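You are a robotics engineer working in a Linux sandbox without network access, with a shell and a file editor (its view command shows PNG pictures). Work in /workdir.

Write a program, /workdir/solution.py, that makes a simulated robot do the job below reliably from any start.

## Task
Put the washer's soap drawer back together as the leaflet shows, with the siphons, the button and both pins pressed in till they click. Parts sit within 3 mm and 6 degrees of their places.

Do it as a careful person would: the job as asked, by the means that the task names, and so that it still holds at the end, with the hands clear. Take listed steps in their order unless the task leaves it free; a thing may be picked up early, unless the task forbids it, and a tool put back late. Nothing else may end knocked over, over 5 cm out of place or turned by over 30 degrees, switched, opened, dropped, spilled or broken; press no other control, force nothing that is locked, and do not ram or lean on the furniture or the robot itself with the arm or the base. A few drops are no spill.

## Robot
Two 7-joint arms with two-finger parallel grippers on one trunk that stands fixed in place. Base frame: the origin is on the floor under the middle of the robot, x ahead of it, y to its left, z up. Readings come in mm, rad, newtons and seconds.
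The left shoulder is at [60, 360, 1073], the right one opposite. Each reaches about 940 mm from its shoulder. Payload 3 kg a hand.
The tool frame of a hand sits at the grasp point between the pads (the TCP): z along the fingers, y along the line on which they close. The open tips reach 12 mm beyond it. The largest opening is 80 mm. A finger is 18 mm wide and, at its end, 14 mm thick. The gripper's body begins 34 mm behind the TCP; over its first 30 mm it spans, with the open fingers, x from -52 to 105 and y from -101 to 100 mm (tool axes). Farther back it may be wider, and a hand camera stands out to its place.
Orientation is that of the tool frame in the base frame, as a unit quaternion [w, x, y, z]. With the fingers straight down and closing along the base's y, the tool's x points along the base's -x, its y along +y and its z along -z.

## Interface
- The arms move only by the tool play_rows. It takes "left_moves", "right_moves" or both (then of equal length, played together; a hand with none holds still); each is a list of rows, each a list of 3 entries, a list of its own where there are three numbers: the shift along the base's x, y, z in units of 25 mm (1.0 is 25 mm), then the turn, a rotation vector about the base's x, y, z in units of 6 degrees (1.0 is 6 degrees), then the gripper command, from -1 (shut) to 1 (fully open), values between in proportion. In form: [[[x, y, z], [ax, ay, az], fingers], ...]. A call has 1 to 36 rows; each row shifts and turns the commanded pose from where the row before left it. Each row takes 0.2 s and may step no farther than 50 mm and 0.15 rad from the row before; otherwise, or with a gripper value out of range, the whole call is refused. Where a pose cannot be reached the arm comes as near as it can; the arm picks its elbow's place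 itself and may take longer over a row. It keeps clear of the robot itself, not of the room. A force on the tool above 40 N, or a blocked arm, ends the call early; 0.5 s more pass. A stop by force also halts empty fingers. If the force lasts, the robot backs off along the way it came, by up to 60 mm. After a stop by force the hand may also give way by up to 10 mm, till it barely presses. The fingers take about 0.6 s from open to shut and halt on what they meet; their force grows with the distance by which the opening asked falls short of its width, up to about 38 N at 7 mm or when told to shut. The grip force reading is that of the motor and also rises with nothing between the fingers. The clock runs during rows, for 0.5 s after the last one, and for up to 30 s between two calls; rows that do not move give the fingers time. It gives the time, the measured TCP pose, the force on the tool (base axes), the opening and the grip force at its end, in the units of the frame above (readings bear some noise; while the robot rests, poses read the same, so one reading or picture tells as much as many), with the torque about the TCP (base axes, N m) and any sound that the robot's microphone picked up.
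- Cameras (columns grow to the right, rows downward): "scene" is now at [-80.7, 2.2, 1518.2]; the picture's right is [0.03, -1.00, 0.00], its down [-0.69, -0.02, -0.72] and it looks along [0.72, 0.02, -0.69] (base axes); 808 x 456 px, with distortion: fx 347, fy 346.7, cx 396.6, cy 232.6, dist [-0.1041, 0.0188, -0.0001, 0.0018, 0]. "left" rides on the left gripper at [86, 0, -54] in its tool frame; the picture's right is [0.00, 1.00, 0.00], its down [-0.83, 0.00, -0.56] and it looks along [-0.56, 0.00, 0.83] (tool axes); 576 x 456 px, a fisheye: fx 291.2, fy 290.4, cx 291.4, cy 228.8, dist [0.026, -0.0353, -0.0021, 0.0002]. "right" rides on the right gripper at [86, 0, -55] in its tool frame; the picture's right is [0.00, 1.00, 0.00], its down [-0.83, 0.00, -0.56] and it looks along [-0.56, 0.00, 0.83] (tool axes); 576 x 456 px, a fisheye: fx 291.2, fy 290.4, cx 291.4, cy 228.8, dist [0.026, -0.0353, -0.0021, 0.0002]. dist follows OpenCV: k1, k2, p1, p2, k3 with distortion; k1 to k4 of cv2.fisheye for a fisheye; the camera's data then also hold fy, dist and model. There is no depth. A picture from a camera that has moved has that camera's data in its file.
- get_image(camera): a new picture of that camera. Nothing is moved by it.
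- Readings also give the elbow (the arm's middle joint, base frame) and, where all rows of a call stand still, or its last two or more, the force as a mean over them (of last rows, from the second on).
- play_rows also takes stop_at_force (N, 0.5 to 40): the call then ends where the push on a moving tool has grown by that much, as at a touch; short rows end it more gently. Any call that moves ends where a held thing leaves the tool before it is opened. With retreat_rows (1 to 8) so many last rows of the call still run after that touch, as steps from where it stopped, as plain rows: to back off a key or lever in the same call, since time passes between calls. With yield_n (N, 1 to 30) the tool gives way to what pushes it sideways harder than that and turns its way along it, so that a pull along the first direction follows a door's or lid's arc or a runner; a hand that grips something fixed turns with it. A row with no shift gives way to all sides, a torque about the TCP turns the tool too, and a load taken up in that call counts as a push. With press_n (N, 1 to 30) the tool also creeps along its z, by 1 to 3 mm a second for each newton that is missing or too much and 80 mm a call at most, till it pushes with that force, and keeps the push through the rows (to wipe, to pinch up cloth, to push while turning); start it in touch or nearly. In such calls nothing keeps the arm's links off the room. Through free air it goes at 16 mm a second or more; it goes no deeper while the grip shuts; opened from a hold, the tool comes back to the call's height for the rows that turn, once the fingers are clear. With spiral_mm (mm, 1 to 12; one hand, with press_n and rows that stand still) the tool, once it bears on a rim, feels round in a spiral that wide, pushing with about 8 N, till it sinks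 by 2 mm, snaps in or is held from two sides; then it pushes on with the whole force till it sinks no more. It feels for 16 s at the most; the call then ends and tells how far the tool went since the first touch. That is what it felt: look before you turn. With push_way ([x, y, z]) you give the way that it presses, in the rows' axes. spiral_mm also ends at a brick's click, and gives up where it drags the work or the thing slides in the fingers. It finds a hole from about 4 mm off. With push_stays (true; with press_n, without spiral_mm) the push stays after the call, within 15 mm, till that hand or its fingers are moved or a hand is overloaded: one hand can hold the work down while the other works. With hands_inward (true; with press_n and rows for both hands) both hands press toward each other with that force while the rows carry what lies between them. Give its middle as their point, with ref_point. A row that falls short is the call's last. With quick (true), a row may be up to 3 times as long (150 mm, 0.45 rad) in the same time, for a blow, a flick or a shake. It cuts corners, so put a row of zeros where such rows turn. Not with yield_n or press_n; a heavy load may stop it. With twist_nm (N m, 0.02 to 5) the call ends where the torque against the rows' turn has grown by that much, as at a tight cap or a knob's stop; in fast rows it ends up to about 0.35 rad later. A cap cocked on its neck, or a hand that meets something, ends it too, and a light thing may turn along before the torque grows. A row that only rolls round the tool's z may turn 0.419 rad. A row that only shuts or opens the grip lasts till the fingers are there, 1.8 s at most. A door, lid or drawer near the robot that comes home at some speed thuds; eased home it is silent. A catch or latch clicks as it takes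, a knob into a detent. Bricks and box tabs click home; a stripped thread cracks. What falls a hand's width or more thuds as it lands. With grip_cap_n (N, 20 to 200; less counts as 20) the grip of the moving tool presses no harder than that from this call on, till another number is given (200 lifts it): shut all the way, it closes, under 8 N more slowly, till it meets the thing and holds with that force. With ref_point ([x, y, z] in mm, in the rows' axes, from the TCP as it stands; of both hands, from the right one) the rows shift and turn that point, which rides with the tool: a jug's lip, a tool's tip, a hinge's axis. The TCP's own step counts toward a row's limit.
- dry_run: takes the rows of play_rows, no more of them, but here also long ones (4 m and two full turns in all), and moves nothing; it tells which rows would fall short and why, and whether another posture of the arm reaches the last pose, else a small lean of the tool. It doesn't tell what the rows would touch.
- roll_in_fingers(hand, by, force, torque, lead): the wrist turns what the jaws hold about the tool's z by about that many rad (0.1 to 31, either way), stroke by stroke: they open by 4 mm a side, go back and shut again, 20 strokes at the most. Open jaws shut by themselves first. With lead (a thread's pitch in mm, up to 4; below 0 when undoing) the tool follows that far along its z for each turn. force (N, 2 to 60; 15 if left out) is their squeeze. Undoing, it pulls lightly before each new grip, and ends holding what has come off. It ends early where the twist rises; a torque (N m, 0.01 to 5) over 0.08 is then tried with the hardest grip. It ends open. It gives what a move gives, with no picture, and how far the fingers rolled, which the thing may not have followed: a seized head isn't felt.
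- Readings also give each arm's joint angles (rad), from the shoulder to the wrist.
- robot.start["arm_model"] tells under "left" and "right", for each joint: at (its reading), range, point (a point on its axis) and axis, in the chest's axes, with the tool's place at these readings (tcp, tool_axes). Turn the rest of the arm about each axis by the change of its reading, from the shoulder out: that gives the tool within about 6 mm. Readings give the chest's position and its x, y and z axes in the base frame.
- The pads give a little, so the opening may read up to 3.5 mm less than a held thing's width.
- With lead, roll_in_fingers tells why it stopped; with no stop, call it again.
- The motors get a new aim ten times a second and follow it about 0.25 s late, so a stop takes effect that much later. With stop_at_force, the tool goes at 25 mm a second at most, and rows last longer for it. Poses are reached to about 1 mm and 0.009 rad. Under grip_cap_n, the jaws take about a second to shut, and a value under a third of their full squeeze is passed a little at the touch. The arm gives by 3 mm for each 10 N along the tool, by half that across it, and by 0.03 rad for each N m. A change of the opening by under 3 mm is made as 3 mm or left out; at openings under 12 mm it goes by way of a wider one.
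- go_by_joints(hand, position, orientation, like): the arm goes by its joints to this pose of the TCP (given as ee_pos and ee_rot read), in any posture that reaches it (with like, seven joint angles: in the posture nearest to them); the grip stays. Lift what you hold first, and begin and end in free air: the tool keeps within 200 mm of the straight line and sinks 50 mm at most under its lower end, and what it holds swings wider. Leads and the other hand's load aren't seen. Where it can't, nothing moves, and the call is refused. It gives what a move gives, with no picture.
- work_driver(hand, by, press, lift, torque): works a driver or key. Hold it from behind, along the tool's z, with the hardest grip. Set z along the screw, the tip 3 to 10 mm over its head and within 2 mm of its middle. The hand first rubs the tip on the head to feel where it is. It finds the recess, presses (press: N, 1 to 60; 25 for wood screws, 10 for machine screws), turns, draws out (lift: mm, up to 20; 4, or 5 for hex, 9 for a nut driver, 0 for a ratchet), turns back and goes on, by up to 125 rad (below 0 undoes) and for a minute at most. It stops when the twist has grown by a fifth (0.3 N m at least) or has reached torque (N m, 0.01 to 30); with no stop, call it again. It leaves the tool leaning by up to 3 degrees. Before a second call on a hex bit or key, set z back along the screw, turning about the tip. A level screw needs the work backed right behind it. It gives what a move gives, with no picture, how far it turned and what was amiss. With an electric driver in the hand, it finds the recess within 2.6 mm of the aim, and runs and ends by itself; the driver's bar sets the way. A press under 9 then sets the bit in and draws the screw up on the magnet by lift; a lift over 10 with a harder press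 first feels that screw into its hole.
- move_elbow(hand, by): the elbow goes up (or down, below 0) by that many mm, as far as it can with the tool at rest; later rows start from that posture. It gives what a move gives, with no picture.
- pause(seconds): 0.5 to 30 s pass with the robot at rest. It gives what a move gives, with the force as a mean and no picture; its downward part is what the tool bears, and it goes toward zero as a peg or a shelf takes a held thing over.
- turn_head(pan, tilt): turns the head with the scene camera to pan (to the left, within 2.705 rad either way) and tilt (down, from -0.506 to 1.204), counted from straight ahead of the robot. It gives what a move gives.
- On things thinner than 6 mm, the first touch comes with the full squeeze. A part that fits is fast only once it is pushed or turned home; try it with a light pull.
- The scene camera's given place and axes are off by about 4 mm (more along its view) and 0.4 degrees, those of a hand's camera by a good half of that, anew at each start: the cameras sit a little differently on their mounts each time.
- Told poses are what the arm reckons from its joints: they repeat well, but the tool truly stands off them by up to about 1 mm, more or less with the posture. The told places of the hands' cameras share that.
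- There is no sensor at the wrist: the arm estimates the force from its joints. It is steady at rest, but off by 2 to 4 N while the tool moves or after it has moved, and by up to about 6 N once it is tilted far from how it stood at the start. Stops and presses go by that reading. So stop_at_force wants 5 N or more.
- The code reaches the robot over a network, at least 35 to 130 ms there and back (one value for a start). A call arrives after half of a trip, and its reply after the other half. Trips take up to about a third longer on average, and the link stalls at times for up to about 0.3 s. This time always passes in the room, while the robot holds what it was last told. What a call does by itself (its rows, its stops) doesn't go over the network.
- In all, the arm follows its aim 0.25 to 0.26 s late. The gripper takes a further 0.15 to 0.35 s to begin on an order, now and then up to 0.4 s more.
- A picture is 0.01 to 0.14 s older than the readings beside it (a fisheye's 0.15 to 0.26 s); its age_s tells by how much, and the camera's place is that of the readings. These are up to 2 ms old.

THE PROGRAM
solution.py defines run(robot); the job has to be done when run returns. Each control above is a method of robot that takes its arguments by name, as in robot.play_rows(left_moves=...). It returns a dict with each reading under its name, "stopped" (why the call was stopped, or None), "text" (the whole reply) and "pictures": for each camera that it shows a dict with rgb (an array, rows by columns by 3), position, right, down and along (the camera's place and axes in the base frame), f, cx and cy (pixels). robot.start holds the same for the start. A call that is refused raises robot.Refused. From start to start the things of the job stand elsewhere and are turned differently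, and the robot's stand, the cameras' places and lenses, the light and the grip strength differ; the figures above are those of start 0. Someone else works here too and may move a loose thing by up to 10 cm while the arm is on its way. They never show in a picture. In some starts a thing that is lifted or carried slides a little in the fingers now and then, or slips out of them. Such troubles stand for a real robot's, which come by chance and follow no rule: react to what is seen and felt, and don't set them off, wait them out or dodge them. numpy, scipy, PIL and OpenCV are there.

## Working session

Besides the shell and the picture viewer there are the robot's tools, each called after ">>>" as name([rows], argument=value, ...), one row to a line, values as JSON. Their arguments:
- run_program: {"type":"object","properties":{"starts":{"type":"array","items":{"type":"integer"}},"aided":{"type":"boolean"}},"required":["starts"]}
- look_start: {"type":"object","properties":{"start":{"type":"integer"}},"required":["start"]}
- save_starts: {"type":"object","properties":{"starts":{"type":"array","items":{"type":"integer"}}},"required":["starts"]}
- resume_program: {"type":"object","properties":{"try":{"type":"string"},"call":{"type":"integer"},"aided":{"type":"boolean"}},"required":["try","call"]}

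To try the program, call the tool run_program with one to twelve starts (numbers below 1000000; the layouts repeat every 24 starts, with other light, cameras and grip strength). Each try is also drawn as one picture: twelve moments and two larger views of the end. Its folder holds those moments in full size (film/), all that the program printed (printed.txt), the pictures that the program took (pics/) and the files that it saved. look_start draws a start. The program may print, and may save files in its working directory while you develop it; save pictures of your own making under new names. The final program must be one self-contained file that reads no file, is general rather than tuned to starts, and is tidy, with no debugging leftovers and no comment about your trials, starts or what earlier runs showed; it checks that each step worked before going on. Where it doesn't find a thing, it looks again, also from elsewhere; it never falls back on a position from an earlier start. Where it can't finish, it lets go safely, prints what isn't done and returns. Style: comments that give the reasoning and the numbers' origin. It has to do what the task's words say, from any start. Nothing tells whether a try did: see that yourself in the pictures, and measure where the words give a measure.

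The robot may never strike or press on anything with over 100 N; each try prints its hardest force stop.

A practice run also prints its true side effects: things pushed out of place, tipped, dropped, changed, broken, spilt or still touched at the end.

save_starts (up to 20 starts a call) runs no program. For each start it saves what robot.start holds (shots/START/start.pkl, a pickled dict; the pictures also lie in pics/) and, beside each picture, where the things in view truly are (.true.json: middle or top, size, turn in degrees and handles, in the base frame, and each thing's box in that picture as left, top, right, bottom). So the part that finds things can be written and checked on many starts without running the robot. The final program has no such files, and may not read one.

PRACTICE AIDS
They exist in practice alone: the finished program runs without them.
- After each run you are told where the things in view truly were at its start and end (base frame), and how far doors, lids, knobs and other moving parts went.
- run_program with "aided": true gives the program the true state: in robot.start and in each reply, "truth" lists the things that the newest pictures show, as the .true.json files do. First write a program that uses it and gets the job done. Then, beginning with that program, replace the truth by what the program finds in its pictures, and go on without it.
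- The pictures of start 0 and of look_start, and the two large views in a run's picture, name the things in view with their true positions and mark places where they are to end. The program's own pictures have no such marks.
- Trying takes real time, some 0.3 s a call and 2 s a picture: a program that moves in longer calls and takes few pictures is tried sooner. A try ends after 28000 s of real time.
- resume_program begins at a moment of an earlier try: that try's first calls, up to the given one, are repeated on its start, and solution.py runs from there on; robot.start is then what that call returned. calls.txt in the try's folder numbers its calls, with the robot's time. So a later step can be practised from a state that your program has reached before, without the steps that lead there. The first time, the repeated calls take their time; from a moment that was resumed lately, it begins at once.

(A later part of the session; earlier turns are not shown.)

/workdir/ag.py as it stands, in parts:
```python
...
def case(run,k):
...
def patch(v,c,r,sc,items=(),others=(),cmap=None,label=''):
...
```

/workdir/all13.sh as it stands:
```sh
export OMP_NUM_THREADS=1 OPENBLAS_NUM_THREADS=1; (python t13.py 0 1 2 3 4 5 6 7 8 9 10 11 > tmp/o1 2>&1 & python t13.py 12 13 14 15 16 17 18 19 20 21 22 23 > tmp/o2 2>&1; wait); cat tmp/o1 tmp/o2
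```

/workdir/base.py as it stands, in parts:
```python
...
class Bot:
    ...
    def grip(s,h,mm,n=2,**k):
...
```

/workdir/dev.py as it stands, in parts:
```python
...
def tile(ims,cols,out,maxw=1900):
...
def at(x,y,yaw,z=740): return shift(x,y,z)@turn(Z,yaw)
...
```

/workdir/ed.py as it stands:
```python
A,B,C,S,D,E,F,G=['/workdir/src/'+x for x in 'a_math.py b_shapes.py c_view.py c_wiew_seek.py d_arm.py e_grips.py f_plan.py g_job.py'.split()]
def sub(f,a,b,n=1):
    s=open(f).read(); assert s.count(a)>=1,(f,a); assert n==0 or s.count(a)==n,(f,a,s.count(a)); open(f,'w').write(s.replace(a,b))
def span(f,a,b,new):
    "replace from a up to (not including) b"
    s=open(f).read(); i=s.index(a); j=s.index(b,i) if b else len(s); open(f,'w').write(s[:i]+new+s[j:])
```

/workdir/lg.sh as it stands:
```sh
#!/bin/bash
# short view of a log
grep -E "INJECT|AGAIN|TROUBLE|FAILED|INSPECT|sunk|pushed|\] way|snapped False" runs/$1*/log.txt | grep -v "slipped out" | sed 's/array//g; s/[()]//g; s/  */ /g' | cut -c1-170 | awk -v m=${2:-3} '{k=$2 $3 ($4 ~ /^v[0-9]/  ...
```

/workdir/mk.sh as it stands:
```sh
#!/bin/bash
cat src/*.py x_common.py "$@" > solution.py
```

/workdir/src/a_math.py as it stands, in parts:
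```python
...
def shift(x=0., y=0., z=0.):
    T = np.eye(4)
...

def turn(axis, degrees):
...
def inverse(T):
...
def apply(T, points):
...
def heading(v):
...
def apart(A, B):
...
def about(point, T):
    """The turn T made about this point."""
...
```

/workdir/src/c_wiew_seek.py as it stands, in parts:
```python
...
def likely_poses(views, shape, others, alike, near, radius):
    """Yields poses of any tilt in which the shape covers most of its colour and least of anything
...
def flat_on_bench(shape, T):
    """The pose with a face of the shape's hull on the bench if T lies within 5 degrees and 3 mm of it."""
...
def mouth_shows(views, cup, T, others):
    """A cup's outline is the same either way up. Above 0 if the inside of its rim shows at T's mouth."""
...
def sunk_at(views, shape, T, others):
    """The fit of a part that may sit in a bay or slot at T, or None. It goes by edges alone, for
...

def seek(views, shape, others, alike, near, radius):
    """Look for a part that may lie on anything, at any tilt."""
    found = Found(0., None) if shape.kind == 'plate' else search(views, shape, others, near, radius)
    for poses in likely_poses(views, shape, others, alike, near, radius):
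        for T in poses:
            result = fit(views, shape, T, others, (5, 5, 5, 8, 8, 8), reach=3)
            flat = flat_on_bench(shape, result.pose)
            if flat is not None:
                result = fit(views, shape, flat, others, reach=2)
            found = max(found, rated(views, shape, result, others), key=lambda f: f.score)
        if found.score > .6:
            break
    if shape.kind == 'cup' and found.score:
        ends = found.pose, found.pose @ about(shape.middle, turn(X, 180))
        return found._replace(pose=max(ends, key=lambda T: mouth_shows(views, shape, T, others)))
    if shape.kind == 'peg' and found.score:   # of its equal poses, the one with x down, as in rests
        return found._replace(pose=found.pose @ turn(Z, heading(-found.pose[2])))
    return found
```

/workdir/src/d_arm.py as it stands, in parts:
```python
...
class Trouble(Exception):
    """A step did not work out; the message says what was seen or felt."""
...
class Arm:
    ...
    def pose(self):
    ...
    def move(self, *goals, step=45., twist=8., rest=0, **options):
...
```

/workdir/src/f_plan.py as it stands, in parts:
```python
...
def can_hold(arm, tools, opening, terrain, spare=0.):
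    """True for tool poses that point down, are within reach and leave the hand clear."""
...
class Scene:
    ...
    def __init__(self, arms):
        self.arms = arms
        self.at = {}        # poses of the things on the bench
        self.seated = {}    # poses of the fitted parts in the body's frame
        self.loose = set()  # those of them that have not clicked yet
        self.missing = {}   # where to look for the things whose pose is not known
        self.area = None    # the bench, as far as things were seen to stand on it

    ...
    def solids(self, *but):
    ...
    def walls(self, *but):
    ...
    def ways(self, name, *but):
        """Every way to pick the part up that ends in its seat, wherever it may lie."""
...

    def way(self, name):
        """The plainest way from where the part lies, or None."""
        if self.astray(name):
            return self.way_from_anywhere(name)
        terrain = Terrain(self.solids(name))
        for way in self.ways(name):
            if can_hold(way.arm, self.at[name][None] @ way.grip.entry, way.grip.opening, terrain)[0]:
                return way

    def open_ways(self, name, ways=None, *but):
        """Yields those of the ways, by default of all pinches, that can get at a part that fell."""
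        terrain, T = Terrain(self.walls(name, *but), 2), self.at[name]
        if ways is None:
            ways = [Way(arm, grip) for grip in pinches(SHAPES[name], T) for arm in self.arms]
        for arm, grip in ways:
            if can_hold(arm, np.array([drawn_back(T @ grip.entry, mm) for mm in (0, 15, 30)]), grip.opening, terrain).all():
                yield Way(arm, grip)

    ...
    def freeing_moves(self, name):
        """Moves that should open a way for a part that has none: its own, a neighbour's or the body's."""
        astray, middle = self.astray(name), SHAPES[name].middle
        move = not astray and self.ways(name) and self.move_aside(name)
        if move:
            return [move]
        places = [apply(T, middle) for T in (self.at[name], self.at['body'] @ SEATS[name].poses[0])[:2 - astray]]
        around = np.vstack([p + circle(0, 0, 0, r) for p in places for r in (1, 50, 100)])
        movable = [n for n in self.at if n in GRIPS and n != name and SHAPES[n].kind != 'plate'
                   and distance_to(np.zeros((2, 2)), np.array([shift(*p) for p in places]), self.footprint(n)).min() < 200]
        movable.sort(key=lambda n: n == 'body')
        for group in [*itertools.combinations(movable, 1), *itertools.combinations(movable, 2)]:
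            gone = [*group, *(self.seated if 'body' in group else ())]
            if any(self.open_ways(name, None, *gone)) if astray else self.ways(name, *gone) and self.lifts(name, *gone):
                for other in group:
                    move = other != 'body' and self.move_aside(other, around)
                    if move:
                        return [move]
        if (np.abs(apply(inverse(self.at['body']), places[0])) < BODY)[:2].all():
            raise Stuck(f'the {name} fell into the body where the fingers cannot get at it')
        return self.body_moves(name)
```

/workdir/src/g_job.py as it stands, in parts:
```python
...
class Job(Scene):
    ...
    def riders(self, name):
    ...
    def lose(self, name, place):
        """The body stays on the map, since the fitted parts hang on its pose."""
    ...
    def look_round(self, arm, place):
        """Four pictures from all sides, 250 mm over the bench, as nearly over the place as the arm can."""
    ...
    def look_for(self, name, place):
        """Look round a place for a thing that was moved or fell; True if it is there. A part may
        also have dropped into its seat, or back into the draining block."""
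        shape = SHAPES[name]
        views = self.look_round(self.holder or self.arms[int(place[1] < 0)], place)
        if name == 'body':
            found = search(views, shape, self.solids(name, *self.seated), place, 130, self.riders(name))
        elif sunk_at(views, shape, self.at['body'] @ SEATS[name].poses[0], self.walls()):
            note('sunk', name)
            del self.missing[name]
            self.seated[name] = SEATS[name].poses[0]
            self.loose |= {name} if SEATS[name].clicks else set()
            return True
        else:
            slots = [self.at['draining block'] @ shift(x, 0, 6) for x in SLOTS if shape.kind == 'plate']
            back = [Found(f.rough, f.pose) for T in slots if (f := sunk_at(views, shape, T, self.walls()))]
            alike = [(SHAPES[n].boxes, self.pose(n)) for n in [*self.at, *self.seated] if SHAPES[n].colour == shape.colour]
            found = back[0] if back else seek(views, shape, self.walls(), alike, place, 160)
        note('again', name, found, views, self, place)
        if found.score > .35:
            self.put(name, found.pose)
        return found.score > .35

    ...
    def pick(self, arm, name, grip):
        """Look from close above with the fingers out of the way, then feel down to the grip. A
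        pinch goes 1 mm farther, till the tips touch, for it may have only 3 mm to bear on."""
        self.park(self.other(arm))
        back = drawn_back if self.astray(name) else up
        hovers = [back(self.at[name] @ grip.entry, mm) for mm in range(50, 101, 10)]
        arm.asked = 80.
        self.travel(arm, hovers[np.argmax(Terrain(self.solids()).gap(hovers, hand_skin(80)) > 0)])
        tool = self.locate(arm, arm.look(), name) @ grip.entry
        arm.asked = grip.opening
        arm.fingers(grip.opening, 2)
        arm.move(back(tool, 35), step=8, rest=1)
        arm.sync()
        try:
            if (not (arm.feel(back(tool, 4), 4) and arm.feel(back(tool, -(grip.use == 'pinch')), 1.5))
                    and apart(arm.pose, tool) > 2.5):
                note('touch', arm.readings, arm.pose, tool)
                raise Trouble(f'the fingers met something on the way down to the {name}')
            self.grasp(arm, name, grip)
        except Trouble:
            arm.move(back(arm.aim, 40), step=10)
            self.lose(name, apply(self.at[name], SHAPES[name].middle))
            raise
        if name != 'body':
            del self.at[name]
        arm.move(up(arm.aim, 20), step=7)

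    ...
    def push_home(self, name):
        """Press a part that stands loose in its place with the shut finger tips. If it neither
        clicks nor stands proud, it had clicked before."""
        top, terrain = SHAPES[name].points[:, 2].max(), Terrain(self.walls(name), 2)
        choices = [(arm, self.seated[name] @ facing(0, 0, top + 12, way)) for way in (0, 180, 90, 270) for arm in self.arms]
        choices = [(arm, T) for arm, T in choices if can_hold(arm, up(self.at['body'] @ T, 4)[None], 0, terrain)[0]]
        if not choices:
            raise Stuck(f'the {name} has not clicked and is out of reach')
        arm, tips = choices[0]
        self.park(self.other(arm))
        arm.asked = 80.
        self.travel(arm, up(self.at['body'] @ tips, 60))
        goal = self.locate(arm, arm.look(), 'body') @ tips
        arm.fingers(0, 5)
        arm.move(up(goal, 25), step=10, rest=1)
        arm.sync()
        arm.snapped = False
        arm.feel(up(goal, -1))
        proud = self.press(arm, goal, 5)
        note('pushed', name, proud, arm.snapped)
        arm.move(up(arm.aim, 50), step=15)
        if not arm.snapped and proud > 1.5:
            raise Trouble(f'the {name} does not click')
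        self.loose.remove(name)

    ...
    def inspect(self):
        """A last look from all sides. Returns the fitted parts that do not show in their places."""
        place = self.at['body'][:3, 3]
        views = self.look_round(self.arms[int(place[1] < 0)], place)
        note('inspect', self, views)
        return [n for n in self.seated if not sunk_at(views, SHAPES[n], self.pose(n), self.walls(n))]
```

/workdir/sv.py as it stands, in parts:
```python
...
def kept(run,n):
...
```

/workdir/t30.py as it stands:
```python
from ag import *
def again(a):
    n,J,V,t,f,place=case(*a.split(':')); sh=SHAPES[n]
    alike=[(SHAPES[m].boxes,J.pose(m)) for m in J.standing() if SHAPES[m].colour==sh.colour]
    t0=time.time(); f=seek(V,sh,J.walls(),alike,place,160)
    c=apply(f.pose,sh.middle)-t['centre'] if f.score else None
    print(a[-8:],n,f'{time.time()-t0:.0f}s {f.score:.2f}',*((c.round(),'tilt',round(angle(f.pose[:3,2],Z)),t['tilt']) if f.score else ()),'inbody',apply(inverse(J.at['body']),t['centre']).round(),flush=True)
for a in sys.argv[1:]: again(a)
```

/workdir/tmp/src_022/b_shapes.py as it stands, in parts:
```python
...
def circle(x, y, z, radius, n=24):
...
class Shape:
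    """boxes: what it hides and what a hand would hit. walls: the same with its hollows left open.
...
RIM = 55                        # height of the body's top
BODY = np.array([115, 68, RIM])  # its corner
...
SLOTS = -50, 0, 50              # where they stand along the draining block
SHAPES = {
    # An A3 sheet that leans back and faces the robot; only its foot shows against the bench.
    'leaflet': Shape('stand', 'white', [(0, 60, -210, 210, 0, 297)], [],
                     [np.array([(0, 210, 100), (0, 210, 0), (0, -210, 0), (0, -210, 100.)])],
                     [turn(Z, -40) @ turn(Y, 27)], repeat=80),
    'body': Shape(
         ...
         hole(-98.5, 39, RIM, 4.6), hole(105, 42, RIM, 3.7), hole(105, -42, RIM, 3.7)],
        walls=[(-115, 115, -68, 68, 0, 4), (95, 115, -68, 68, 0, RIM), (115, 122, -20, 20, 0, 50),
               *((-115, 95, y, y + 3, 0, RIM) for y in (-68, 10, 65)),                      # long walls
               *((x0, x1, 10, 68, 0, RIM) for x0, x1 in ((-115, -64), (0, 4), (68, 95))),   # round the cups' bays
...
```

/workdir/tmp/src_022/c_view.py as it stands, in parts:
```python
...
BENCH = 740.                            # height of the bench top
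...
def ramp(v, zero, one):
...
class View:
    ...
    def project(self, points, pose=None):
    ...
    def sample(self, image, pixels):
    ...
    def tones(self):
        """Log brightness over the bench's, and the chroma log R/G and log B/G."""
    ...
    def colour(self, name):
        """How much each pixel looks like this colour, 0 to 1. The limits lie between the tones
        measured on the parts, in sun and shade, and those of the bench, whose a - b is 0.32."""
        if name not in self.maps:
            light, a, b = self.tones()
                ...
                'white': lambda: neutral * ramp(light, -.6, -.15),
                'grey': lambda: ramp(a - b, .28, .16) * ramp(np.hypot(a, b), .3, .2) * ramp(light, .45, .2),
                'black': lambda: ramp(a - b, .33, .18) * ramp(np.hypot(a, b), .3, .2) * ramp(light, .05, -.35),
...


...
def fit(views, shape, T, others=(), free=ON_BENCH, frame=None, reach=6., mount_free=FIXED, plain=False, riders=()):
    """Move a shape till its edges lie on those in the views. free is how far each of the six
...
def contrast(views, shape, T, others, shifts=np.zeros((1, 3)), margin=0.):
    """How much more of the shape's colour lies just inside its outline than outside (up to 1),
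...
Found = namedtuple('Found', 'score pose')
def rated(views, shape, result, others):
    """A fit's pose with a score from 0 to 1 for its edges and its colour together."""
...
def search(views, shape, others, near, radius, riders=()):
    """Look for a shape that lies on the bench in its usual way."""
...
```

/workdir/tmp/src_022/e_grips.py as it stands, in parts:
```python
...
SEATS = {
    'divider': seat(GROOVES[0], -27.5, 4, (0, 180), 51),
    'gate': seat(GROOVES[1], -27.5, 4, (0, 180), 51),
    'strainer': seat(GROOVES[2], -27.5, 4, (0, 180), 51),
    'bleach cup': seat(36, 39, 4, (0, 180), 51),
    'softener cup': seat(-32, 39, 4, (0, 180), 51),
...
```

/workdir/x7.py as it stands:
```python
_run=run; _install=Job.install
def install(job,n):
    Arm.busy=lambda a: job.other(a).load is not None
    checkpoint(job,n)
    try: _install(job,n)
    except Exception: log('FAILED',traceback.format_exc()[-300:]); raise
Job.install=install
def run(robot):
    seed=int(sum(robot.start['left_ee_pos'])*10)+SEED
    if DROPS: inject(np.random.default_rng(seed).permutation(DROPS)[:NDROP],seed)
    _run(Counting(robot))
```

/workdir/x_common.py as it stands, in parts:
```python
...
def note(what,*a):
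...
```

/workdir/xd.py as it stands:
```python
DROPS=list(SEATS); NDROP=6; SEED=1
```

```bash
cd /workdir && awk -F'[][]' '$2>=198' runs/024_start30/log.txt | grep -E "grasp|TROUBLE|way" | cut -c1-90 | head -30; echo; grep -E "^\[(34[6-9]|35[0-4])\]" runs/024_start28/log.txt | cut -c1-100,330-420 | head; grep -E "touch" runs/024_start28/log.txt | head -4; python ag.py 024_start26:15 024_start28:72 024_start30:32
```

```text
[205] grasp front 7.5 8
[220] grasp cover 11.1 12
[222] TROUBLE the cover slipped out of the fingers
[238] grasp button 28.6 29.0
[252] grasp front 7.5 8
[267] grasp cover 11.1 12
[281] grasp front 7.5 8
[295] grasp cover 11.1 12
[309] grasp front 7.5 8
[323] grasp cover 11.1 12
[337] grasp front 7.5 8
[351] grasp cover 11.1 12
[365] grasp front 7.5 8
[379] grasp cover 11.1 12
[393] grasp front 7.5 8
[396] TROUBLE the front slipped out of the fingers
[413] grasp cover 11.1 12
[427] grasp front 7.5 8
[441] grasp cover 11.1 12
[455] grasp front 7.5 8
[469] grasp cover 11.1 12

[346] AGAIN front v072 0.89 [743.8 -20.9 775. ] tilt 70 in body [-23.3 202.8  35. ] true [(array([74
[346] way front right pinch w56 o68 lean-15 [-12.2   0.   38.5] [ 1.   0.  -0.1]
[347] travel left 930 2.1 0.4 [ 2.   0.7 -2.5  2.6  0.4  1.1 -0.8]
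[349] locate front v076 0.68 0.70/271 [ 0.5  0.7  1.1  0.1  0.  -0. ]
[352]    >> stopped in row 8 (right hand): felt
[352] touch [ -0.4   0.3 -12.5  -0.   -0.1   0.1]
[353] TROUBLE the fingers met something on the way down to the front
[352] touch [ -0.4   0.3 -12.5  -0.   -0.1   0.1]
[366] touch [ -0.1  -0.3 -12.2  -0.   -0.1  -0.1]
[380] touch [  0.2   0.1 -12.8  -0.3  -0.1  -0.2]
[394] touch [ -1.2  -1.1 -12.6   0.   -0.1   0.3]
```

View /workdir/tmp/a.png

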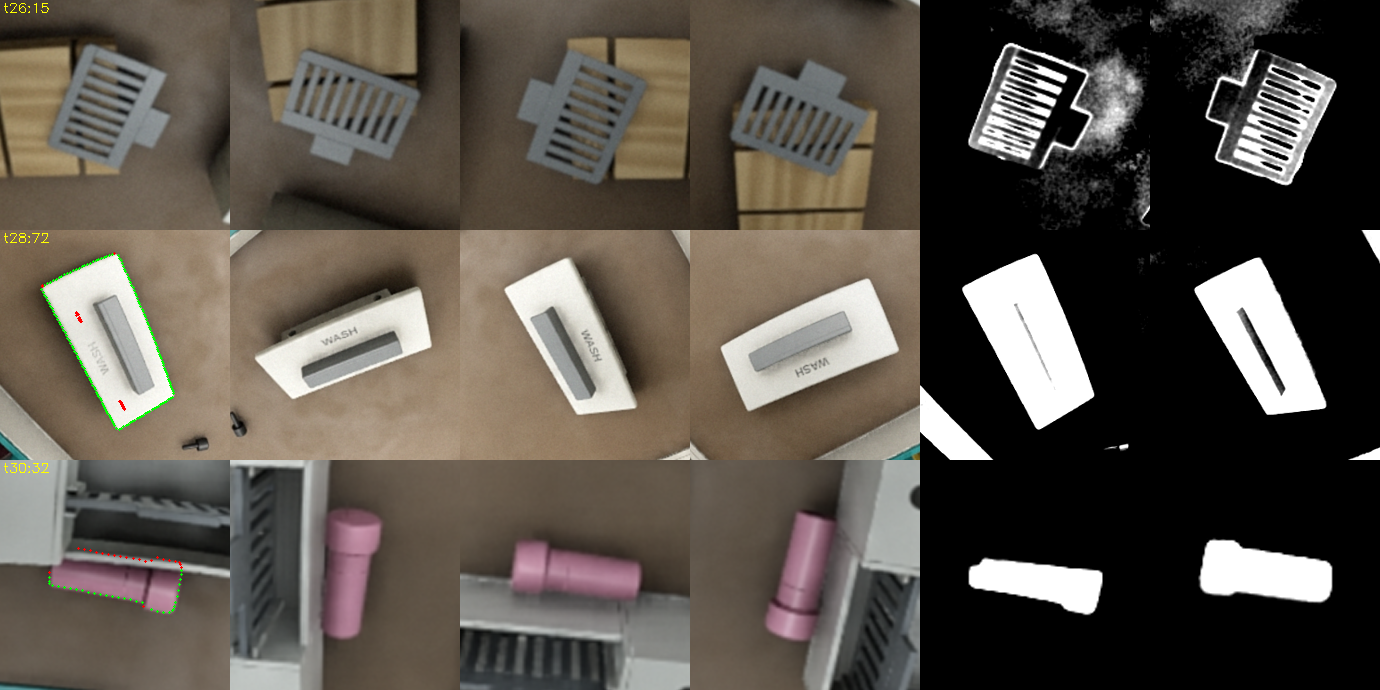

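```bash
cd /workdir && cat > t33.py <<'E'
from ag import *
def tone(v,pts):
    px=v.project(pts)[None]; L,a,b=[np.median(v.sample(m.astype(np.float32),px)) for m in v.tones()]; return f'{L:5.2f} {a:5.2f} {b:5.2f}'
for d in sorted(glob.glob('runs/02[0124]*')):
    out=[]
    for f in sorted(glob.glob(d+'/v*strainer.pkl'))[:3]:
        v,items,oth=kept(d[5:],os.path.basename(f)[1:4])
        if not items or 'again' in f: continue
        T=items[0][1]; s=np.sign((inverse(T)@np.r_[v.eye,1])[0]); pts=apply(T,[(1.5*s,y,46) for y in range(-28,29,4)])
        out.append(tone(v,pts))
    fb=sorted(glob.glob(d+'/v*_body.pkl'))[-1]; v,items,oth=kept(d[5:],os.path.basename(fb)[1:4]); T=items[0][1]
    print(d[5:],'|'.join(out),' BODY',tone(v,apply(T,[(100,y,55) for y in range(-30,31,5)])))
n,J,V,t,f,place=case('024_start26',15)
for v in V:
    px=v.project(np.array(t['centre'])+circle(0,0,0,30,200)); L,a,b=[v.sample(m.astype(np.float32),px[None])[0] for m in v.tones()]; k=(a-b<.1); print(np.percentile(L[k],[10,50,90]).round(2),np.median(a[k]).round(2),np.median(b[k]).round(2))
E
python t33.py | sed 's/_start//'
```

```text
02010 -0.90  0.06 -0.23|-1.07 -0.05 -0.12|-1.10 -0.07 -0.14  BODY -1.38 -0.38 -0.47
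02020 -0.20  0.02 -0.06|-1.16 -0.04 -0.07|-1.15 -0.06 -0.05  BODY -0.31  0.00 -0.13
0203 -0.01  0.02 -0.06|-0.31 -0.03 -0.01|-0.30 -0.04 -0.01  BODY -0.96 -0.45 -0.50
0208 -0.08  0.03 -0.07|-0.33 -0.04 -0.01|-0.44 -0.03 -0.01  BODY  0.39 -0.01 -0.05
02124 -0.34  0.05 -0.13|-1.51  0.05 -0.27|-1.45  0.08 -0.27  BODY  0.18  0.02 -0.09
02127 -0.11  0.03 -0.06|-0.50 -0.02 -0.02|-0.48 -0.02 -0.02  BODY  0.28  0.01 -0.06
02129 -0.76  0.05 -0.20|-0.66 -0.04 -0.02|-0.63 -0.04 -0.04  BODY  0.29  0.03 -0.07
02131 -0.08  0.02 -0.06|-0.87 -0.06 -0.05|-0.96 -0.07 -0.05  BODY  0.35  0.00 -0.05
02133 -0.18  0.04 -0.07|-0.55 -0.01 -0.07|-0.59 -0.00 -0.08  BODY -0.19 -0.01 -0.09
0218 -0.08  0.03 -0.07|-0.18 -0.03 -0.01|-0.18 -0.03 -0.01  BODY  0.43  0.02 -0.06
02232 -0.06  0.02 -0.06|-0.48 -0.04 -0.01|-0.45 -0.04 -0.01  BODY  0.28 -0.02 -0.04
02238 -0.36  0.04 -0.08  BODY  0.13 -0.00 -0.04
02425 -0.04  0.03 -0.08|-0.92  0.02 -0.15|-0.91  0.01 -0.14  BODY  0.50  0.02 -0.06
02426 -0.09  0.03 -0.06  BODY -0.53 -0.00 -0.11
02428 -0.10  0.04 -0.07|-0.51 -0.02 -0.04|-0.49 -0.00 -0.03  BODY -0.20  0.00 -0.06
02430 -0.14  0.03 -0.07|-0.60 -0.01 -0.09|-0.68 -0.00 -0.08  BODY  0.59 -0.00 -0.05
[-0.22  0.35  0.52] -0.02 0.0
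[-0.09  0.35  0.54] -0.02 0.0
[-0.63  0.28  0.45] -0.03 0.01
[-0.05  0.26  0.42] -0.03 0.01
```

```bash
cd /workdir && cat > t34.py <<'E'
from ag import *
n,J,V,t,f,place=case('024_start30',32); B=J.at['body']; ims=[]
for v in V[1:3]:
    c=apply(B,(-115,-20,30)); im=patch(v,c,75,560); u=v.project(c); rr=int(75*291/np.linalg.norm(v.eye-c)); M=np.array([[1,0,rr-u[0]],[0,1,rr-u[1]]])*560/(2*rr)
    for z in (0,30,40,50,55):
        for y in (-66,-30,10): cv2.circle(im,tuple(np.round(M@[*v.project(apply(B,(-115,y,z))),1]).astype(int)),2,(0,0,255) if z in(0,55) else (0,255,0),-1)
    ims.append(im)
tile(ims,2,'tmp/a.png')
E
python t34.py
```

```text
(no output)
```

View /workdir/tmp/a.png

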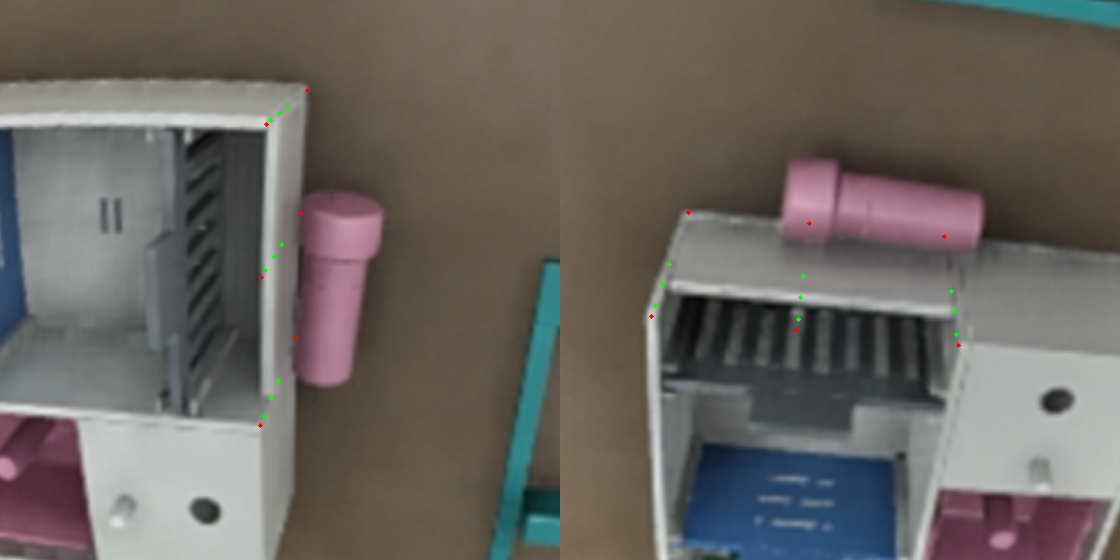

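```bash
cd /workdir && cat > tmp/e3.py <<'E'
from ed import *
sub(B,"walls=[(-115, 115, -68, 68, 0, 4), (95, 115, -68, 68, 0, RIM), (115, 122, -20, 20, 0, 50),","walls=[(-115, 115, -68, 68, 0, 4), (95, 115, -68, 68, 0, RIM), (115, 122, -20, 20, 0, 50),\n               (-115, -112, -68, 10, 0, 39),                                                # low rear wall")
sub(C,"* ramp(np.hypot(a, b), .3, .2) * ramp(light, .45, .2),","* ramp(np.hypot(a, b), .3, .2) * (1 - .3 * ramp(light, .2, .45)),")
span(S,"def seek(views, shape",None,'''def handle_shows(views, front, T, others):
    """The front's outline, too, is much the same either way round. Above 0 if its grey handle shows at T."""
    handle = Shape('handle', 'bright', [front.boxes[2].ravel()])
    return -contrast(views, handle, T, [*others, (front.boxes[:1], T)])[0]


def seek(views, shape, others, alike, near, radius):
    """Look for a part that may lie on anything, at any tilt."""
    def settled(T):
        result = fit(views, shape, T, others, (5, 5, 5, 8, 8, 8), reach=3)
        flat = flat_on_bench(shape, result.pose)
        if flat is not None:
            result = fit(views, shape, flat, others, reach=2)
        found = rated(views, shape, result, others)
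        sunk = apply(found.pose, shape.boxes[0].T)[:, 2].min() < BENCH - 15 or lowest(shape, found.pose) < BENCH - 5
        return found._replace(score=found.score * (.5 if sunk else 1))

    found = Found(0., None) if shape.kind == 'plate' else search(views, shape, others, near, radius)
    for poses in likely_poses(views, shape, others, alike, near, radius):
        found = max([found, *map(settled, poses)], key=lambda f: f.score)
        if found.score > .6:
            break
    if not found.score:
        return found
    if shape.kind == 'cup':
        ends = found.pose, found.pose @ about(shape.middle, turn(X, 180))
        return found._replace(pose=max(ends, key=lambda T: mouth_shows(views, shape, T, others)))
    if shape.kind == 'front':
        twins = [settled(found.pose @ about(shape.boxes[0].mean(1), turn(axis, 180))) for axis in (X, Y, Z)]
        return max([found, *twins], key=lambda f: f.score + 2 * handle_shows(views, shape, f.pose, others))
    if shape.kind == 'peg':   # of its equal poses, the one with x down, as in rests
        return found._replace(pose=found.pose @ turn(Z, heading(-found.pose[2])))
    return found


''')
sub(S,'''        sunk = apply(found.pose, shape.boxes[0].T)[:, 2].min() < BENCH - 15 or lowest(shape, found.pose) < BENCH - 5
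        return found._replace(score=found.score * (.5 if sunk else 1))
''','''        through_bench = apply(found.pose, np.vstack(shape.solid))[:, 2].min() < BENCH - 5
        return found._replace(score=found.score / (1 + through_bench))
''')
sub(F,'''        self.area = None ''','''        self.misses = []    # the tool poses of picks that failed
        self.area = None ''')
sub(F,'''    def way(self, name):''','''    def untried_first(self, name, ways):
        """A grip counts as tried if one near it, closing on the same line, has failed."""
        def misses(way):
            tool = self.at[name] @ way.grip.entry
            return sum(apart(tool, T) < 15 and abs(tool[:3, 1] @ T[:3, 1]) > .9 for T in self.misses)
        return sorted(ways, key=misses)

    def way(self, name):''')
sub(F,"        for way in self.ways(name):\n            if can_hold(way.arm, self.at","        for way in self.untried_first(name, self.ways(name)):\n            if can_hold(way.arm, self.at")
sub(F,"        for arm, grip in ways:\n            if can_hold(arm, np.array([drawn","        for arm, grip in self.untried_first(name, ways):\n            if can_hold(arm, np.array([drawn")
sub(F,'''                        return [move]
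        if (np.abs''','''                        return [move]
                if 'body' in group:
                    break
        if (np.abs''')
sub(G,'''            arm.move(back(arm.aim, 40), step=10)
''','''            self.misses.append(tool)
            arm.move(back(arm.aim, 40), step=10)
''')
span(G,'''        shape = SHAPES[name]
        views = self.look_round(self.holder''','''        note('again',''','''        shape = SHAPES[name]
        views = self.look_round(self.holder or self.arms[int(place[1] < 0)], place)
        sunk = lambda T: np.linalg.norm(T[:2, 3] - place[:2]) < 70 and sunk_at(views, shape, T, self.walls())
        if name == 'body':
            found = search(views, shape, self.solids(name, *self.seated), place, 130, self.riders(name))
        elif sunk(self.at['body'] @ SEATS[name].poses[0]):
            note('sunk', name)
            del self.missing[name]
            self.seated[name] = SEATS[name].poses[0]
            self.loose |= {name} if SEATS[name].clicks else set()
            return True
        else:
            slots = [sunk(self.at['draining block'] @ shift(x, 0, 6)) for x in SLOTS if shape.kind == 'plate']
            tones = {shape.colour, 'white' if shape.colour == 'grey' else ''}
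            alike = [(SHAPES[n].boxes, self.pose(n)) for n in [*self.at, *self.seated] if SHAPES[n].colour in tones]
            found = (next((Found(f.rough, f.pose) for f in slots if f), None)
                     or seek(views, shape, self.walls(), alike, place, 160))
''')
sub(G,'''        if not arm.snapped and proud > 1.5:
            raise Trouble(f'the {name} does not click')
''','''        if not arm.snapped and not -4 < proud < 1.5:
            self.lose(name, goal[:3, 3])
            raise Trouble(f'the {name} does not click')
''')
sub(G,'''Returns the fitted parts that do not show in their places."""''','''Returns the fitted parts that do not show in their places,
        but for the cups, which the cover hides."""''')
sub(G,"return [n for n in self.seated if not sunk_at(views, SHAPES[n], self.pose(n), self.walls(n))]","return [n for n in self.seated\n                if SHAPES[n].kind != 'cup' and not sunk_at(views, SHAPES[n], self.pose(n), self.walls(n))]")
sub('/workdir/t30.py',"if SHAPES[m].colour==sh.colour]","if SHAPES[m].colour in (sh.colour,'white' if sh.colour=='grey' else '')]")
E
python tmp/e3.py; cat dev.py | head -12; (python t30.py 024_start26:15 022_start38:83 022_start38:93 024_start28:72 024_start28:77 > tmp/o1 2>&1 & python t30.py 022_start32:{4,137,146,332,345} 024_start30:{32,78} > tmp/o2 2>&1; wait; cat tmp/o1 tmp/o2)
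```

```text
import pickle,glob,json,os,sys,time
for f in sorted(glob.glob('/workdir/src/*.py')): exec(compile(open(f).read(),f,'exec'))
np.set_printoptions(precision=2,suppress=True,linewidth=170)
def qpose(p,q):
    T=shift(*p); T[:3,:3]=Rotation.from_quat([*q[1:],q[0]]).as_matrix(); return T
class FakeRobot: pass
def arms_of(s):
    st=pickle.load(open(f'/workdir/shots/{s%24}/start.pkl','rb')); r=FakeRobot(); r.start=st; A={}
    for h in ('left','right'):
        A[h]=Arm(r,dict(st),h); A[h].share=A[h].calibrate(st['pictures'][h])
        A[h].survey=[ldview(f'/workdir/sv/{s%24}/{h}{i}.pkl',A[h]) for i in range(4)]; A[h].balance(A[h].survey)
    return A
art26:15 strainer 7s 0.58 [ 0. -0. -1.] tilt 91 90 inbody [  86. -156.   23.]
art38:83 strainer 7s 0.89 [-1.  1.  0.] tilt 90 90 inbody [  35. -108.    1.]
art38:93 strainer 7s 0.80 [-1.  1.  0.] tilt 86 87 inbody [ -20. -203.    4.]
art28:72 front 6s 0.86 [ 1.  3. -8.] tilt 70 70 inbody [-24. 197.  17.]
art28:77 front 7s 0.92 [-0.  3. -7.] tilt 71 70 inbody [-25. 196.  17.]
tart32:4 divider 6s 0.76 [-0.  1.  1.] tilt 61 61 inbody [ 34. -27.  60.]
rt32:137 softener cup 8s 0.41 [-1. -2.  6.] tilt 90 88 inbody [-58. -37.  34.]
rt32:146 softener cup 6s 0.64 [-0.  0.  1.] tilt 88 88 inbody [  41. -193.   30.]
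rt32:332 second pin 6s 0.62 [1. 0. 1.] tilt 180 180 inbody [ 57. 356.  16.]
rt32:345 second pin 7s 0.60 [1. 0. 1.] tilt 180 180 inbody [ 97. 239.  16.]
art30:32 softener siphon 6s 0.88 [-0.  0. -0.] tilt 86 87 inbody [-126.  -10.   10.]
art30:78 front 7s 0.79 [-0. -8. -1.] tilt 0 0 inbody [-152. -219.   35.]
```

```bash
cd /workdir && ./mk.sh xd.py x7.py; (bash all13.sh | cut -c1-150 | tail -5)
```

```text
19 9s fro80 E7/-0 div56 E2/-180 gat51 E2/-180 str51 E1/-180
20 9s fro63 E7/-0 draock51 div40 E3/180 gat39 E4/180 str24 E3/180 secpin54
21 8s fro72 E8/-1 div88 E1/-180 gat78 E1/-180 str67 E0/-180
22 7s fro72 E7/0 div81 E1/-179 gat79 E0/-180 str63 E0/-180
23 7s fro90 E8/-0 div73 E1/179 gat71 E0/180 str58 E2/180
```

>>> run_program(starts=[26,28,30,34,36], aided=true)

```text
start 26: the program ran to its end; ended at 1165 s after 567 calls; force stops 0; side effects: none; picture: runs/025_start26/film.png
truly, at the start (base frame, mm): soap drawer body middle [721.0, 29.0, 772.0], turned 83.0 degrees; strainer middle [628.0, 300.0, 778.0], turned -88.0 degrees; gel gate middle [629.0, 250.0, 779.0], turned -88.0 degrees; prewash divider middle [626.0, 349.0, 778.0], turned -88.0 degrees; softener cup middle [530.0, 431.0, 762.0], turned -171.0 degrees; bleach cup middle [418.0, 239.0, 762.0], turned -157.0 degrees; cup cover middle [431.0, -117.0, 749.0], turned 62.0 degrees; drawer front middle [779.0, -198.0, 775.0], turned 178.0 degrees; softener siphon middle [510.0, -379.0, 751.0], turned 65.0 degrees; bleach siphon middle [595.0, -274.0, 751.0], turned 55.0 degrees; release button middle [438.0, -300.0, 751.0], turned -146.0 degrees; locking pin middle [655.0, -163.0, 748.0], turned -75.0 degrees; locking pin middle [541.0, -157.0, 748.0], turned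 -132.0 degrees; draining block middle [628.0, 300.0, 751.0], turned -88.0 degrees; pin holder middle [630.0, -350.0, 752.0], turned -90.0 degrees
truly, at the end (base frame, mm): soap drawer body middle [648.0, 50.0, 772.0], turned 158.0 degrees; strainer middle [747.0, 40.0, 776.0], turned 158.0 degrees; gel gate middle [685.0, 65.0, 777.0], turned -22.0 degrees; prewash divider middle [629.0, 87.0, 777.0], turned 158.0 degrees; softener cup middle [667.0, 0.0, 766.0], turned -22.0 degrees; bleach cup middle [602.0, 26.0, 766.0], turned 158.0 degrees; cup cover middle [635.0, 13.0, 804.0], turned 158.0 degrees; drawer front middle [539.0, 93.0, 775.0], turned 158.0 degrees; softener siphon middle [667.0, 0.0, 781.0], turned 158.0 degrees; bleach siphon middle [602.0, 26.0, 781.0], turned 140.0 degrees; release button middle [729.0, -24.0, 794.0], turned 20.0 degrees; locking pin middle [538.0, 49.0, 796.0], turned -178.0 degrees; locking pin middle [570.0, 127.0, 796.0], turned -122.0 degrees; pin holder middle [630.0, -350.0, 752.0], turned -90.0 degrees; draining block middle [630.0, 299.0, 751.0], turned -87.0 degrees
All parts were fitted.

start 28: the program ran to its end; ended at 1565 s after 668 calls; force stops 0; side effects: none; picture: runs/025_start28/film.png
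truly, at the start (base frame, mm): soap drawer body middle [793.0, 140.0, 772.0], turned 93.0 degrees; strainer middle [694.0, 366.0, 778.0], turned -87.0 degrees; gel gate middle [697.0, 316.0, 779.0], turned -87.0 degrees; prewash divider middle [691.0, 416.0, 778.0], turned -87.0 degrees; softener cup middle [628.0, 511.0, 762.0], turned -159.0 degrees; bleach cup middle [549.0, 430.0, 762.0], turned -177.0 degrees; cup cover middle [628.0, -25.0, 749.0], turned -97.0 degrees; drawer front middle [837.0, -131.0, 775.0], turned -105.0 degrees; softener siphon middle [709.0, -188.0, 751.0], turned 155.0 degrees; bleach siphon middle [523.0, -334.0, 751.0], turned 129.0 degrees; release button middle [582.0, -269.0, 751.0], turned -46.0 degrees; locking pin middle [715.0, -31.0, 748.0], turned 4.0 degrees; locking pin middle [900.0, -215.0, 748.0], turned -20.0 degrees; pin holder middle [730.0, -300.0, 752.0], turned -90.0 degrees; draining block middle [694.0, 366.0, 751.0], turned -87.0 degrees
truly, at the end (base frame, mm): soap drawer body middle [664.0, 51.0, 772.0], turned 139.0 degrees; strainer middle [754.0, 8.0, 776.0], turned 138.0 degrees; gel gate middle [703.0, 53.0, 777.0], turned 138.0 degrees; prewash divider middle [659.0, 93.0, 777.0], turned 138.0 degrees; softener cup middle [665.0, -2.0, 766.0], turned 138.0 degrees; bleach cup middle [614.0, 44.0, 766.0], turned -41.0 degrees; cup cover middle [633.0, 36.0, 813.0], turned -47.0 degrees; drawer front middle [577.0, 129.0, 775.0], turned 138.0 degrees; softener siphon middle [665.0, -2.0, 781.0], turned 149.0 degrees; bleach siphon middle [614.0, 44.0, 781.0], turned 140.0 degrees; release button middle [715.0, -46.0, 794.0], turned 156.0 degrees; locking pin middle [560.0, 87.0, 796.0], turned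 -124.0 degrees; locking pin middle [872.0, -76.0, 748.0], turned 43.0 degrees
Stopped: the second pin could not be fitted.
Not fitted: second pin.

start 30: the program ran to its end; ended at 935 s after 454 calls; force stops 20, the hardest at 55 N; side effects: none; picture: runs/025_start30/film.png
truly, at the start (base frame, mm): soap drawer body middle [600.0, 19.0, 772.0], turned 24.0 degrees; strainer middle [679.0, 295.0, 778.0], turned -101.0 degrees; gel gate middle [669.0, 246.0, 779.0], turned -101.0 degrees; prewash divider middle [689.0, 344.0, 778.0], turned -101.0 degrees; softener cup middle [530.0, 364.0, 762.0], turned 156.0 degrees; bleach cup middle [455.0, 227.0, 762.0], turned 46.0 degrees; cup cover middle [378.0, -10.0, 749.0], turned -67.0 degrees; drawer front middle [655.0, -206.0, 775.0], turned 88.0 degrees; softener siphon middle [474.0, -156.0, 751.0], turned 59.0 degrees; bleach siphon middle [418.0, -319.0, 751.0], turned -72.0 degrees; release button middle [686.0, -124.0, 751.0], turned -169.0 degrees; locking pin middle [770.0, -246.0, 748.0], turned -109.0 degrees; locking pin middle [763.0, -453.0, 748.0], turned 41.0 degrees; draining block middle [679.0, 295.0, 751.0], turned -101.0 degrees; pin holder middle [580.0, -400.0, 752.0], turned -90.0 degrees; leaflet middle [853.0, 17.0, 873.0], turned -90.0 degrees
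truly, at the end (base frame, mm): soap drawer body middle [601.0, 19.0, 772.0], turned 23.0 degrees; strainer middle [525.0, -44.0, 776.0], turned 23.0 degrees; gel gate middle [586.0, -17.0, 777.0], turned 23.0 degrees; prewash divider middle [641.0, 6.0, 777.0], turned 24.0 degrees; softener cup middle [553.0, 40.0, 766.0], turned -157.0 degrees; bleach cup middle [616.0, 68.0, 766.0], turned 23.0 degrees; cup cover middle [584.0, 54.0, 804.0], turned -157.0 degrees; drawer front middle [709.0, 66.0, 775.0], turned 24.0 degrees; softener siphon middle [553.0, 40.0, 781.0], turned 174.0 degrees; bleach siphon middle [616.0, 68.0, 781.0], turned -154.0 degrees; release button middle [492.0, 14.0, 794.0], turned 126.0 degrees; locking pin middle [677.0, 98.0, 797.0], turned 102.0 degrees; locking pin middle [672.0, 1.0, 752.0], turned 93.0 degrees; pin holder middle [580.0, -400.0, 752.0], turned -90.0 degrees
Stopped: the second pin could not be fitted.
Not fitted: second pin.

start 34: the program ran to its end; ended at 1186 s after 593 calls; force stops 0; side effects: none; picture: runs/025_start34/film.png
truly, at the start (base frame, mm): soap drawer body middle [790.0, 26.0, 772.0], turned -84.0 degrees; strainer middle [819.0, 292.0, 778.0], turned -72.0 degrees; gel gate middle [835.0, 244.0, 779.0], turned -72.0 degrees; prewash divider middle [804.0, 339.0, 778.0], turned -72.0 degrees; softener cup middle [537.0, 197.0, 762.0], turned 6.0 degrees; bleach cup middle [496.0, 46.0, 762.0], turned -123.0 degrees; cup cover middle [595.0, -106.0, 749.0], turned 36.0 degrees; drawer front middle [834.0, -218.0, 775.0], turned -179.0 degrees; softener siphon middle [737.0, -319.0, 751.0], turned -175.0 degrees; bleach siphon middle [687.0, -233.0, 751.0],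 turned 117.0 degrees; release button middle [818.0, -354.0, 751.0], turned 171.0 degrees; locking pin middle [621.0, -254.0, 748.0], turned 169.0 degrees; locking pin middle [597.0, -341.0, 748.0], turned 78.0 degrees; pin holder middle [730.0, -400.0, 752.0], turned -90.0 degrees; draining block middle [819.0, 292.0, 751.0], turned -72.0 degrees
truly, at the end (base frame, mm): soap drawer body middle [677.0, 132.0, 772.0], turned -84.0 degrees; strainer middle [641.0, 225.0, 776.0], turned -84.0 degrees; gel gate middle [647.0, 157.0, 777.0], turned -84.0 degrees; prewash divider middle [653.0, 98.0, 777.0], turned -84.0 degrees; softener cup middle [712.0, 172.0, 766.0], turned 96.0 degrees; bleach cup middle [720.0, 103.0, 766.0], turned 96.0 degrees; cup cover middle [716.0, 138.0, 804.0], turned 96.0 degrees; drawer front middle [689.0, 16.0, 775.0], turned -85.0 degrees; softener siphon middle [712.0, 172.0, 781.0], turned -98.0 degrees; bleach siphon middle [720.0, 103.0, 781.0], turned -98.0 degrees; release button middle [706.0, 238.0, 794.0], turned 175.0 degrees; locking pin middle [646.0, 27.0, 796.0], turned 172.0 degrees; locking pin middle [730.0, 35.0, 796.0], turned -179.0 degrees
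All parts were fitted.

start 36: the program ran to its end; ended at 876 s after 425 calls; force stops 0; side effects: none; picture: runs/025_start36/film.png
truly, at the start (base frame, mm): soap drawer body middle [797.0, 30.0, 772.0], turned 138.0 degrees; strainer middle [735.0, 294.0, 778.0], turned -113.0 degrees; gel gate middle [716.0, 248.0, 779.0], turned -113.0 degrees; prewash divider middle [755.0, 341.0, 778.0], turned -113.0 degrees; softener cup middle [562.0, 383.0, 762.0], turned 172.0 degrees; bleach cup middle [592.0, 150.0, 762.0], turned 109.0 degrees; cup cover middle [571.0, -9.0, 749.0], turned 60.0 degrees; drawer front middle [836.0, -205.0, 775.0], turned -170.0 degrees; softener siphon middle [677.0, -162.0, 751.0], turned 109.0 degrees; bleach siphon middle [741.0, -186.0, 751.0], turned -83.0 degrees; release button middle [676.0, -244.0, 751.0], turned -141.0 degrees; locking pin middle [572.0, -376.0, 748.0], turned -80.0 degrees; locking pin middle [543.0, -310.0, 748.0], turned -149.0 degrees; pin holder middle [780.0, -350.0, 752.0], turned -90.0 degrees; draining block middle [735.0, 294.0, 751.0], turned -113.0 degrees
truly, at the end (base frame, mm): soap drawer body middle [687.0, 133.0, 772.0], turned 154.0 degrees; strainer middle [785.0, 115.0, 776.0], turned 154.0 degrees; gel gate middle [725.0, 145.0, 777.0], turned 154.0 degrees; prewash divider middle [671.0, 172.0, 777.0], turned 153.0 degrees; softener cup middle [702.0, 83.0, 766.0], turned 153.0 degrees; bleach cup middle [641.0, 113.0, 766.0], turned 153.0 degrees; cup cover middle [571.0, -9.0, 749.0], turned 60.0 degrees; drawer front middle [836.0, -205.0, 775.0], turned -170.0 degrees; softener siphon middle [674.0, 33.0, 750.0], turned -19.0 degrees;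 bleach siphon middle [641.0, 113.0, 781.0], turned 19.0 degrees; release button middle [676.0, -244.0, 751.0], turned -141.0 degrees; locking pin middle [572.0, -376.0, 748.0], turned -80.0 degrees; locking pin middle [543.0, -310.0, 748.0], turned -149.0 degrees
Stopped: the softener siphon could not be fitted.
Not fitted: softener siphon, cover, button, front, first pin, second pin.
```

```bash
cd /workdir; for s in 28 30 36; do echo "--- $s"; ./lg.sh 025_start$s 3 | cut -c1-150; done
```

```text
--- 28
[103] INJECT drop bleach cup [548.1 429.7 781.2]
[113] AGAIN bleach cup v020 0.83 [548.4 427.8 762.9] tilt 0 in body [ 138.5 -257.4 22.9] true [[549., 428., 762.], 0]
[115] TROUBLE the bleach cup was not where it had been
[124] AGAIN bleach cup v025 0.80 [547.2 329.2 762.5] tilt 0 in body [ 146.5 -159.1 22.5] true [[547., 329., 762.], 0]
[153] INJECT drop softener cup [626.6 510.6 782. ]
[162] AGAIN softener cup v036 0.85 [626.9 510.1 762.6] tilt 0 in body [ 53.9 -334.3 22.6] true [[627., 510., 762.], 0]
[182] AGAIN softener cup v041 0.85 [635.9 496.9 762.4] tilt 0 in body [ 45.8 -320.6 22.4] true [[636., 497., 762.], 0]
[201] AGAIN softener cup v046 0.88 [642.5 496.8 762.6] tilt 0 in body [ 39.2 -320. 22.6] true [[643., 497., 762.], 0]
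[271] INJECT drop softener siphon [ 709.5 -187.2 771. ]
[280] AGAIN softener siphon v063 0.97 [ 694.5 -185.3 751. ] tilt 86 in body [ 32.1 367.2 11. ] true [[ 694., -186., 750.], 87]
[369] AGAIN button v082 0.91 [816.4 80.6 749.6] tilt 63 in body [-105.6 108.8 9.6] true [[816., 80., 749.], 63]
[369] way button left pinch w22 o28 lean-15 [-7.9 2.1 26.9] [ 0.7 -0.2 -0.7]
[392] AGAIN button v087 0.79 [567.5 -12.4 751.5] tilt 91 in body [148.8 185.7 11.5] true [[567., -12., 751.], 92]
[441] INJECT drop front [797.6 -69.3 839.8]
[450] AGAIN front v099 0.68 [ 853.3 -120.3 776. ] tilt 0 in body [-127.9 311.9 36. ] true [[ 851., -128., 775.], 0]
[450] way front right seat w8 o24 lean10 [ 6.9 0. 72.9] [ 0. 0.2 -1. ]
[519] INJECT drop second pin [ 848.7 -181.1 785.8]
[528] AGAIN second pin v116 0.77 [872. -76.4 748.5] tilt 90 in body [-152.4 267.5 8.5] true [[601., 133., 796.], 1, [872., -76., 748.], 92]
[565] AGAIN body v124 0.60 [664.3 51.1 766.4] tilt 0 in body [ 39.1 -30.2 26.4] true [[664., 51., 772.], 0]
[568] TROUBLE the body was not where it had been
[576] AGAIN body v129 0.49 [664.2 51. 766.2] tilt 0 in body [ 3.6 0.2 26.2] true [[664., 51., 772.], 0]
[579] TROUBLE the body was not where it had been
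[587] AGAIN body v134 0.48 [664.1 51.2 766.9] tilt 0 in body [ 3.7 -0.1 26.9] true [[664., 51., 772.], 0]
[590] TROUBLE the body was not where it had been
[667] FAILED Traceback most recent call last:
--- 30
[36] INJECT drop divider [639.3 6. 826.6]
[45] sunk divider
[57] INJECT drop gate [583.9 -17.2 841.6]
[67] sunk gate
[128] INJECT drop softener cup [552.2 40.5 816.9]
[137] sunk softener cup
[185] INJECT drop softener siphon [452.9 -55.2 831.9]
[197] AGAIN softener siphon v033 0.93 [479.5 -92.5 749.6] tilt 87 in body [-151.4 -53.8 9.6] true [[480., -92., 750.], 87]
[263] INJECT drop cover [377. -10.6 769.4]
[273] AGAIN cover v048 0.95 [377.4 -10.5 749.9] tilt 0 in body [-211.8 62.3 9.9] true [[378., -10., 749.], 0]
[424] INJECT drop second pin [668.7 15.7 845. ]
[433] AGAIN second pin v082 0.36 [789.9 87.1 748.1] tilt 92 in body [204.3 -12.9 8.1] true [[677., 98., 797.], 1, [672., 1., 752.], 92]
[434] TROUBLE the left hand did not get to its place stopped in row 8 left hand: the force on the tool passed its limit at 40 N the readings are from 
[435] TROUBLE the left hand did not get to its place stopped in row 4 left hand: the force on the tool passed its limit at 40 N the readings are from 
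[436] TROUBLE the left hand did not get to its place stopped in row 3 left hand: the force on the tool passed its limit at 47 N the readings are from 
[453] FAILED Traceback most recent call last:
--- 36
[67] INJECT drop divider [672.3 171.2 792.3]
[76] sunk divider
[89] INJECT drop gate [725.4 144.7 833.5]
[98] sunk gate
[169] INJECT drop bleach siphon [ 645.7 -185.4 795.3]
[178] AGAIN bleach siphon v033 0.97 [ 747.2 -205. 752.2] tilt 86 in body [-201. 275.7 12.2] true [[ 749., -205., 750.], 87]
[231] TROUBLE the softener siphon was not where it had been
[239] AGAIN softener siphon v048 0.97 [ 644.8 -167.6 752.2] tilt 87 in body [-93.1 288.3 12.2] true [[ 645., -168., 750.], 87]
[261] INJECT drop softener siphon [701.8 82.6 848.9]
[271] AGAIN softener siphon v056 0.95 [674.1 33.1 749.6] tilt 86 in body [-29.8 95.6 9.6] true [[674., 33., 750.], 87]
[280] TROUBLE the fingers closed to 16.9 mm on the softener siphon, not 23
[288] AGAIN softener siphon v061 0.98 [673.2 34.1 750.2] tilt 87 in body [-28.7 95.1 10.2] true [[673., 34., 750.], 87]
[297] TROUBLE the fingers closed to 16.9 mm on the softener siphon, not 23
[314] TROUBLE the fingers closed to 16.9 mm on the softener siphon, not 23
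[424] FAILED Traceback most recent call last:
```

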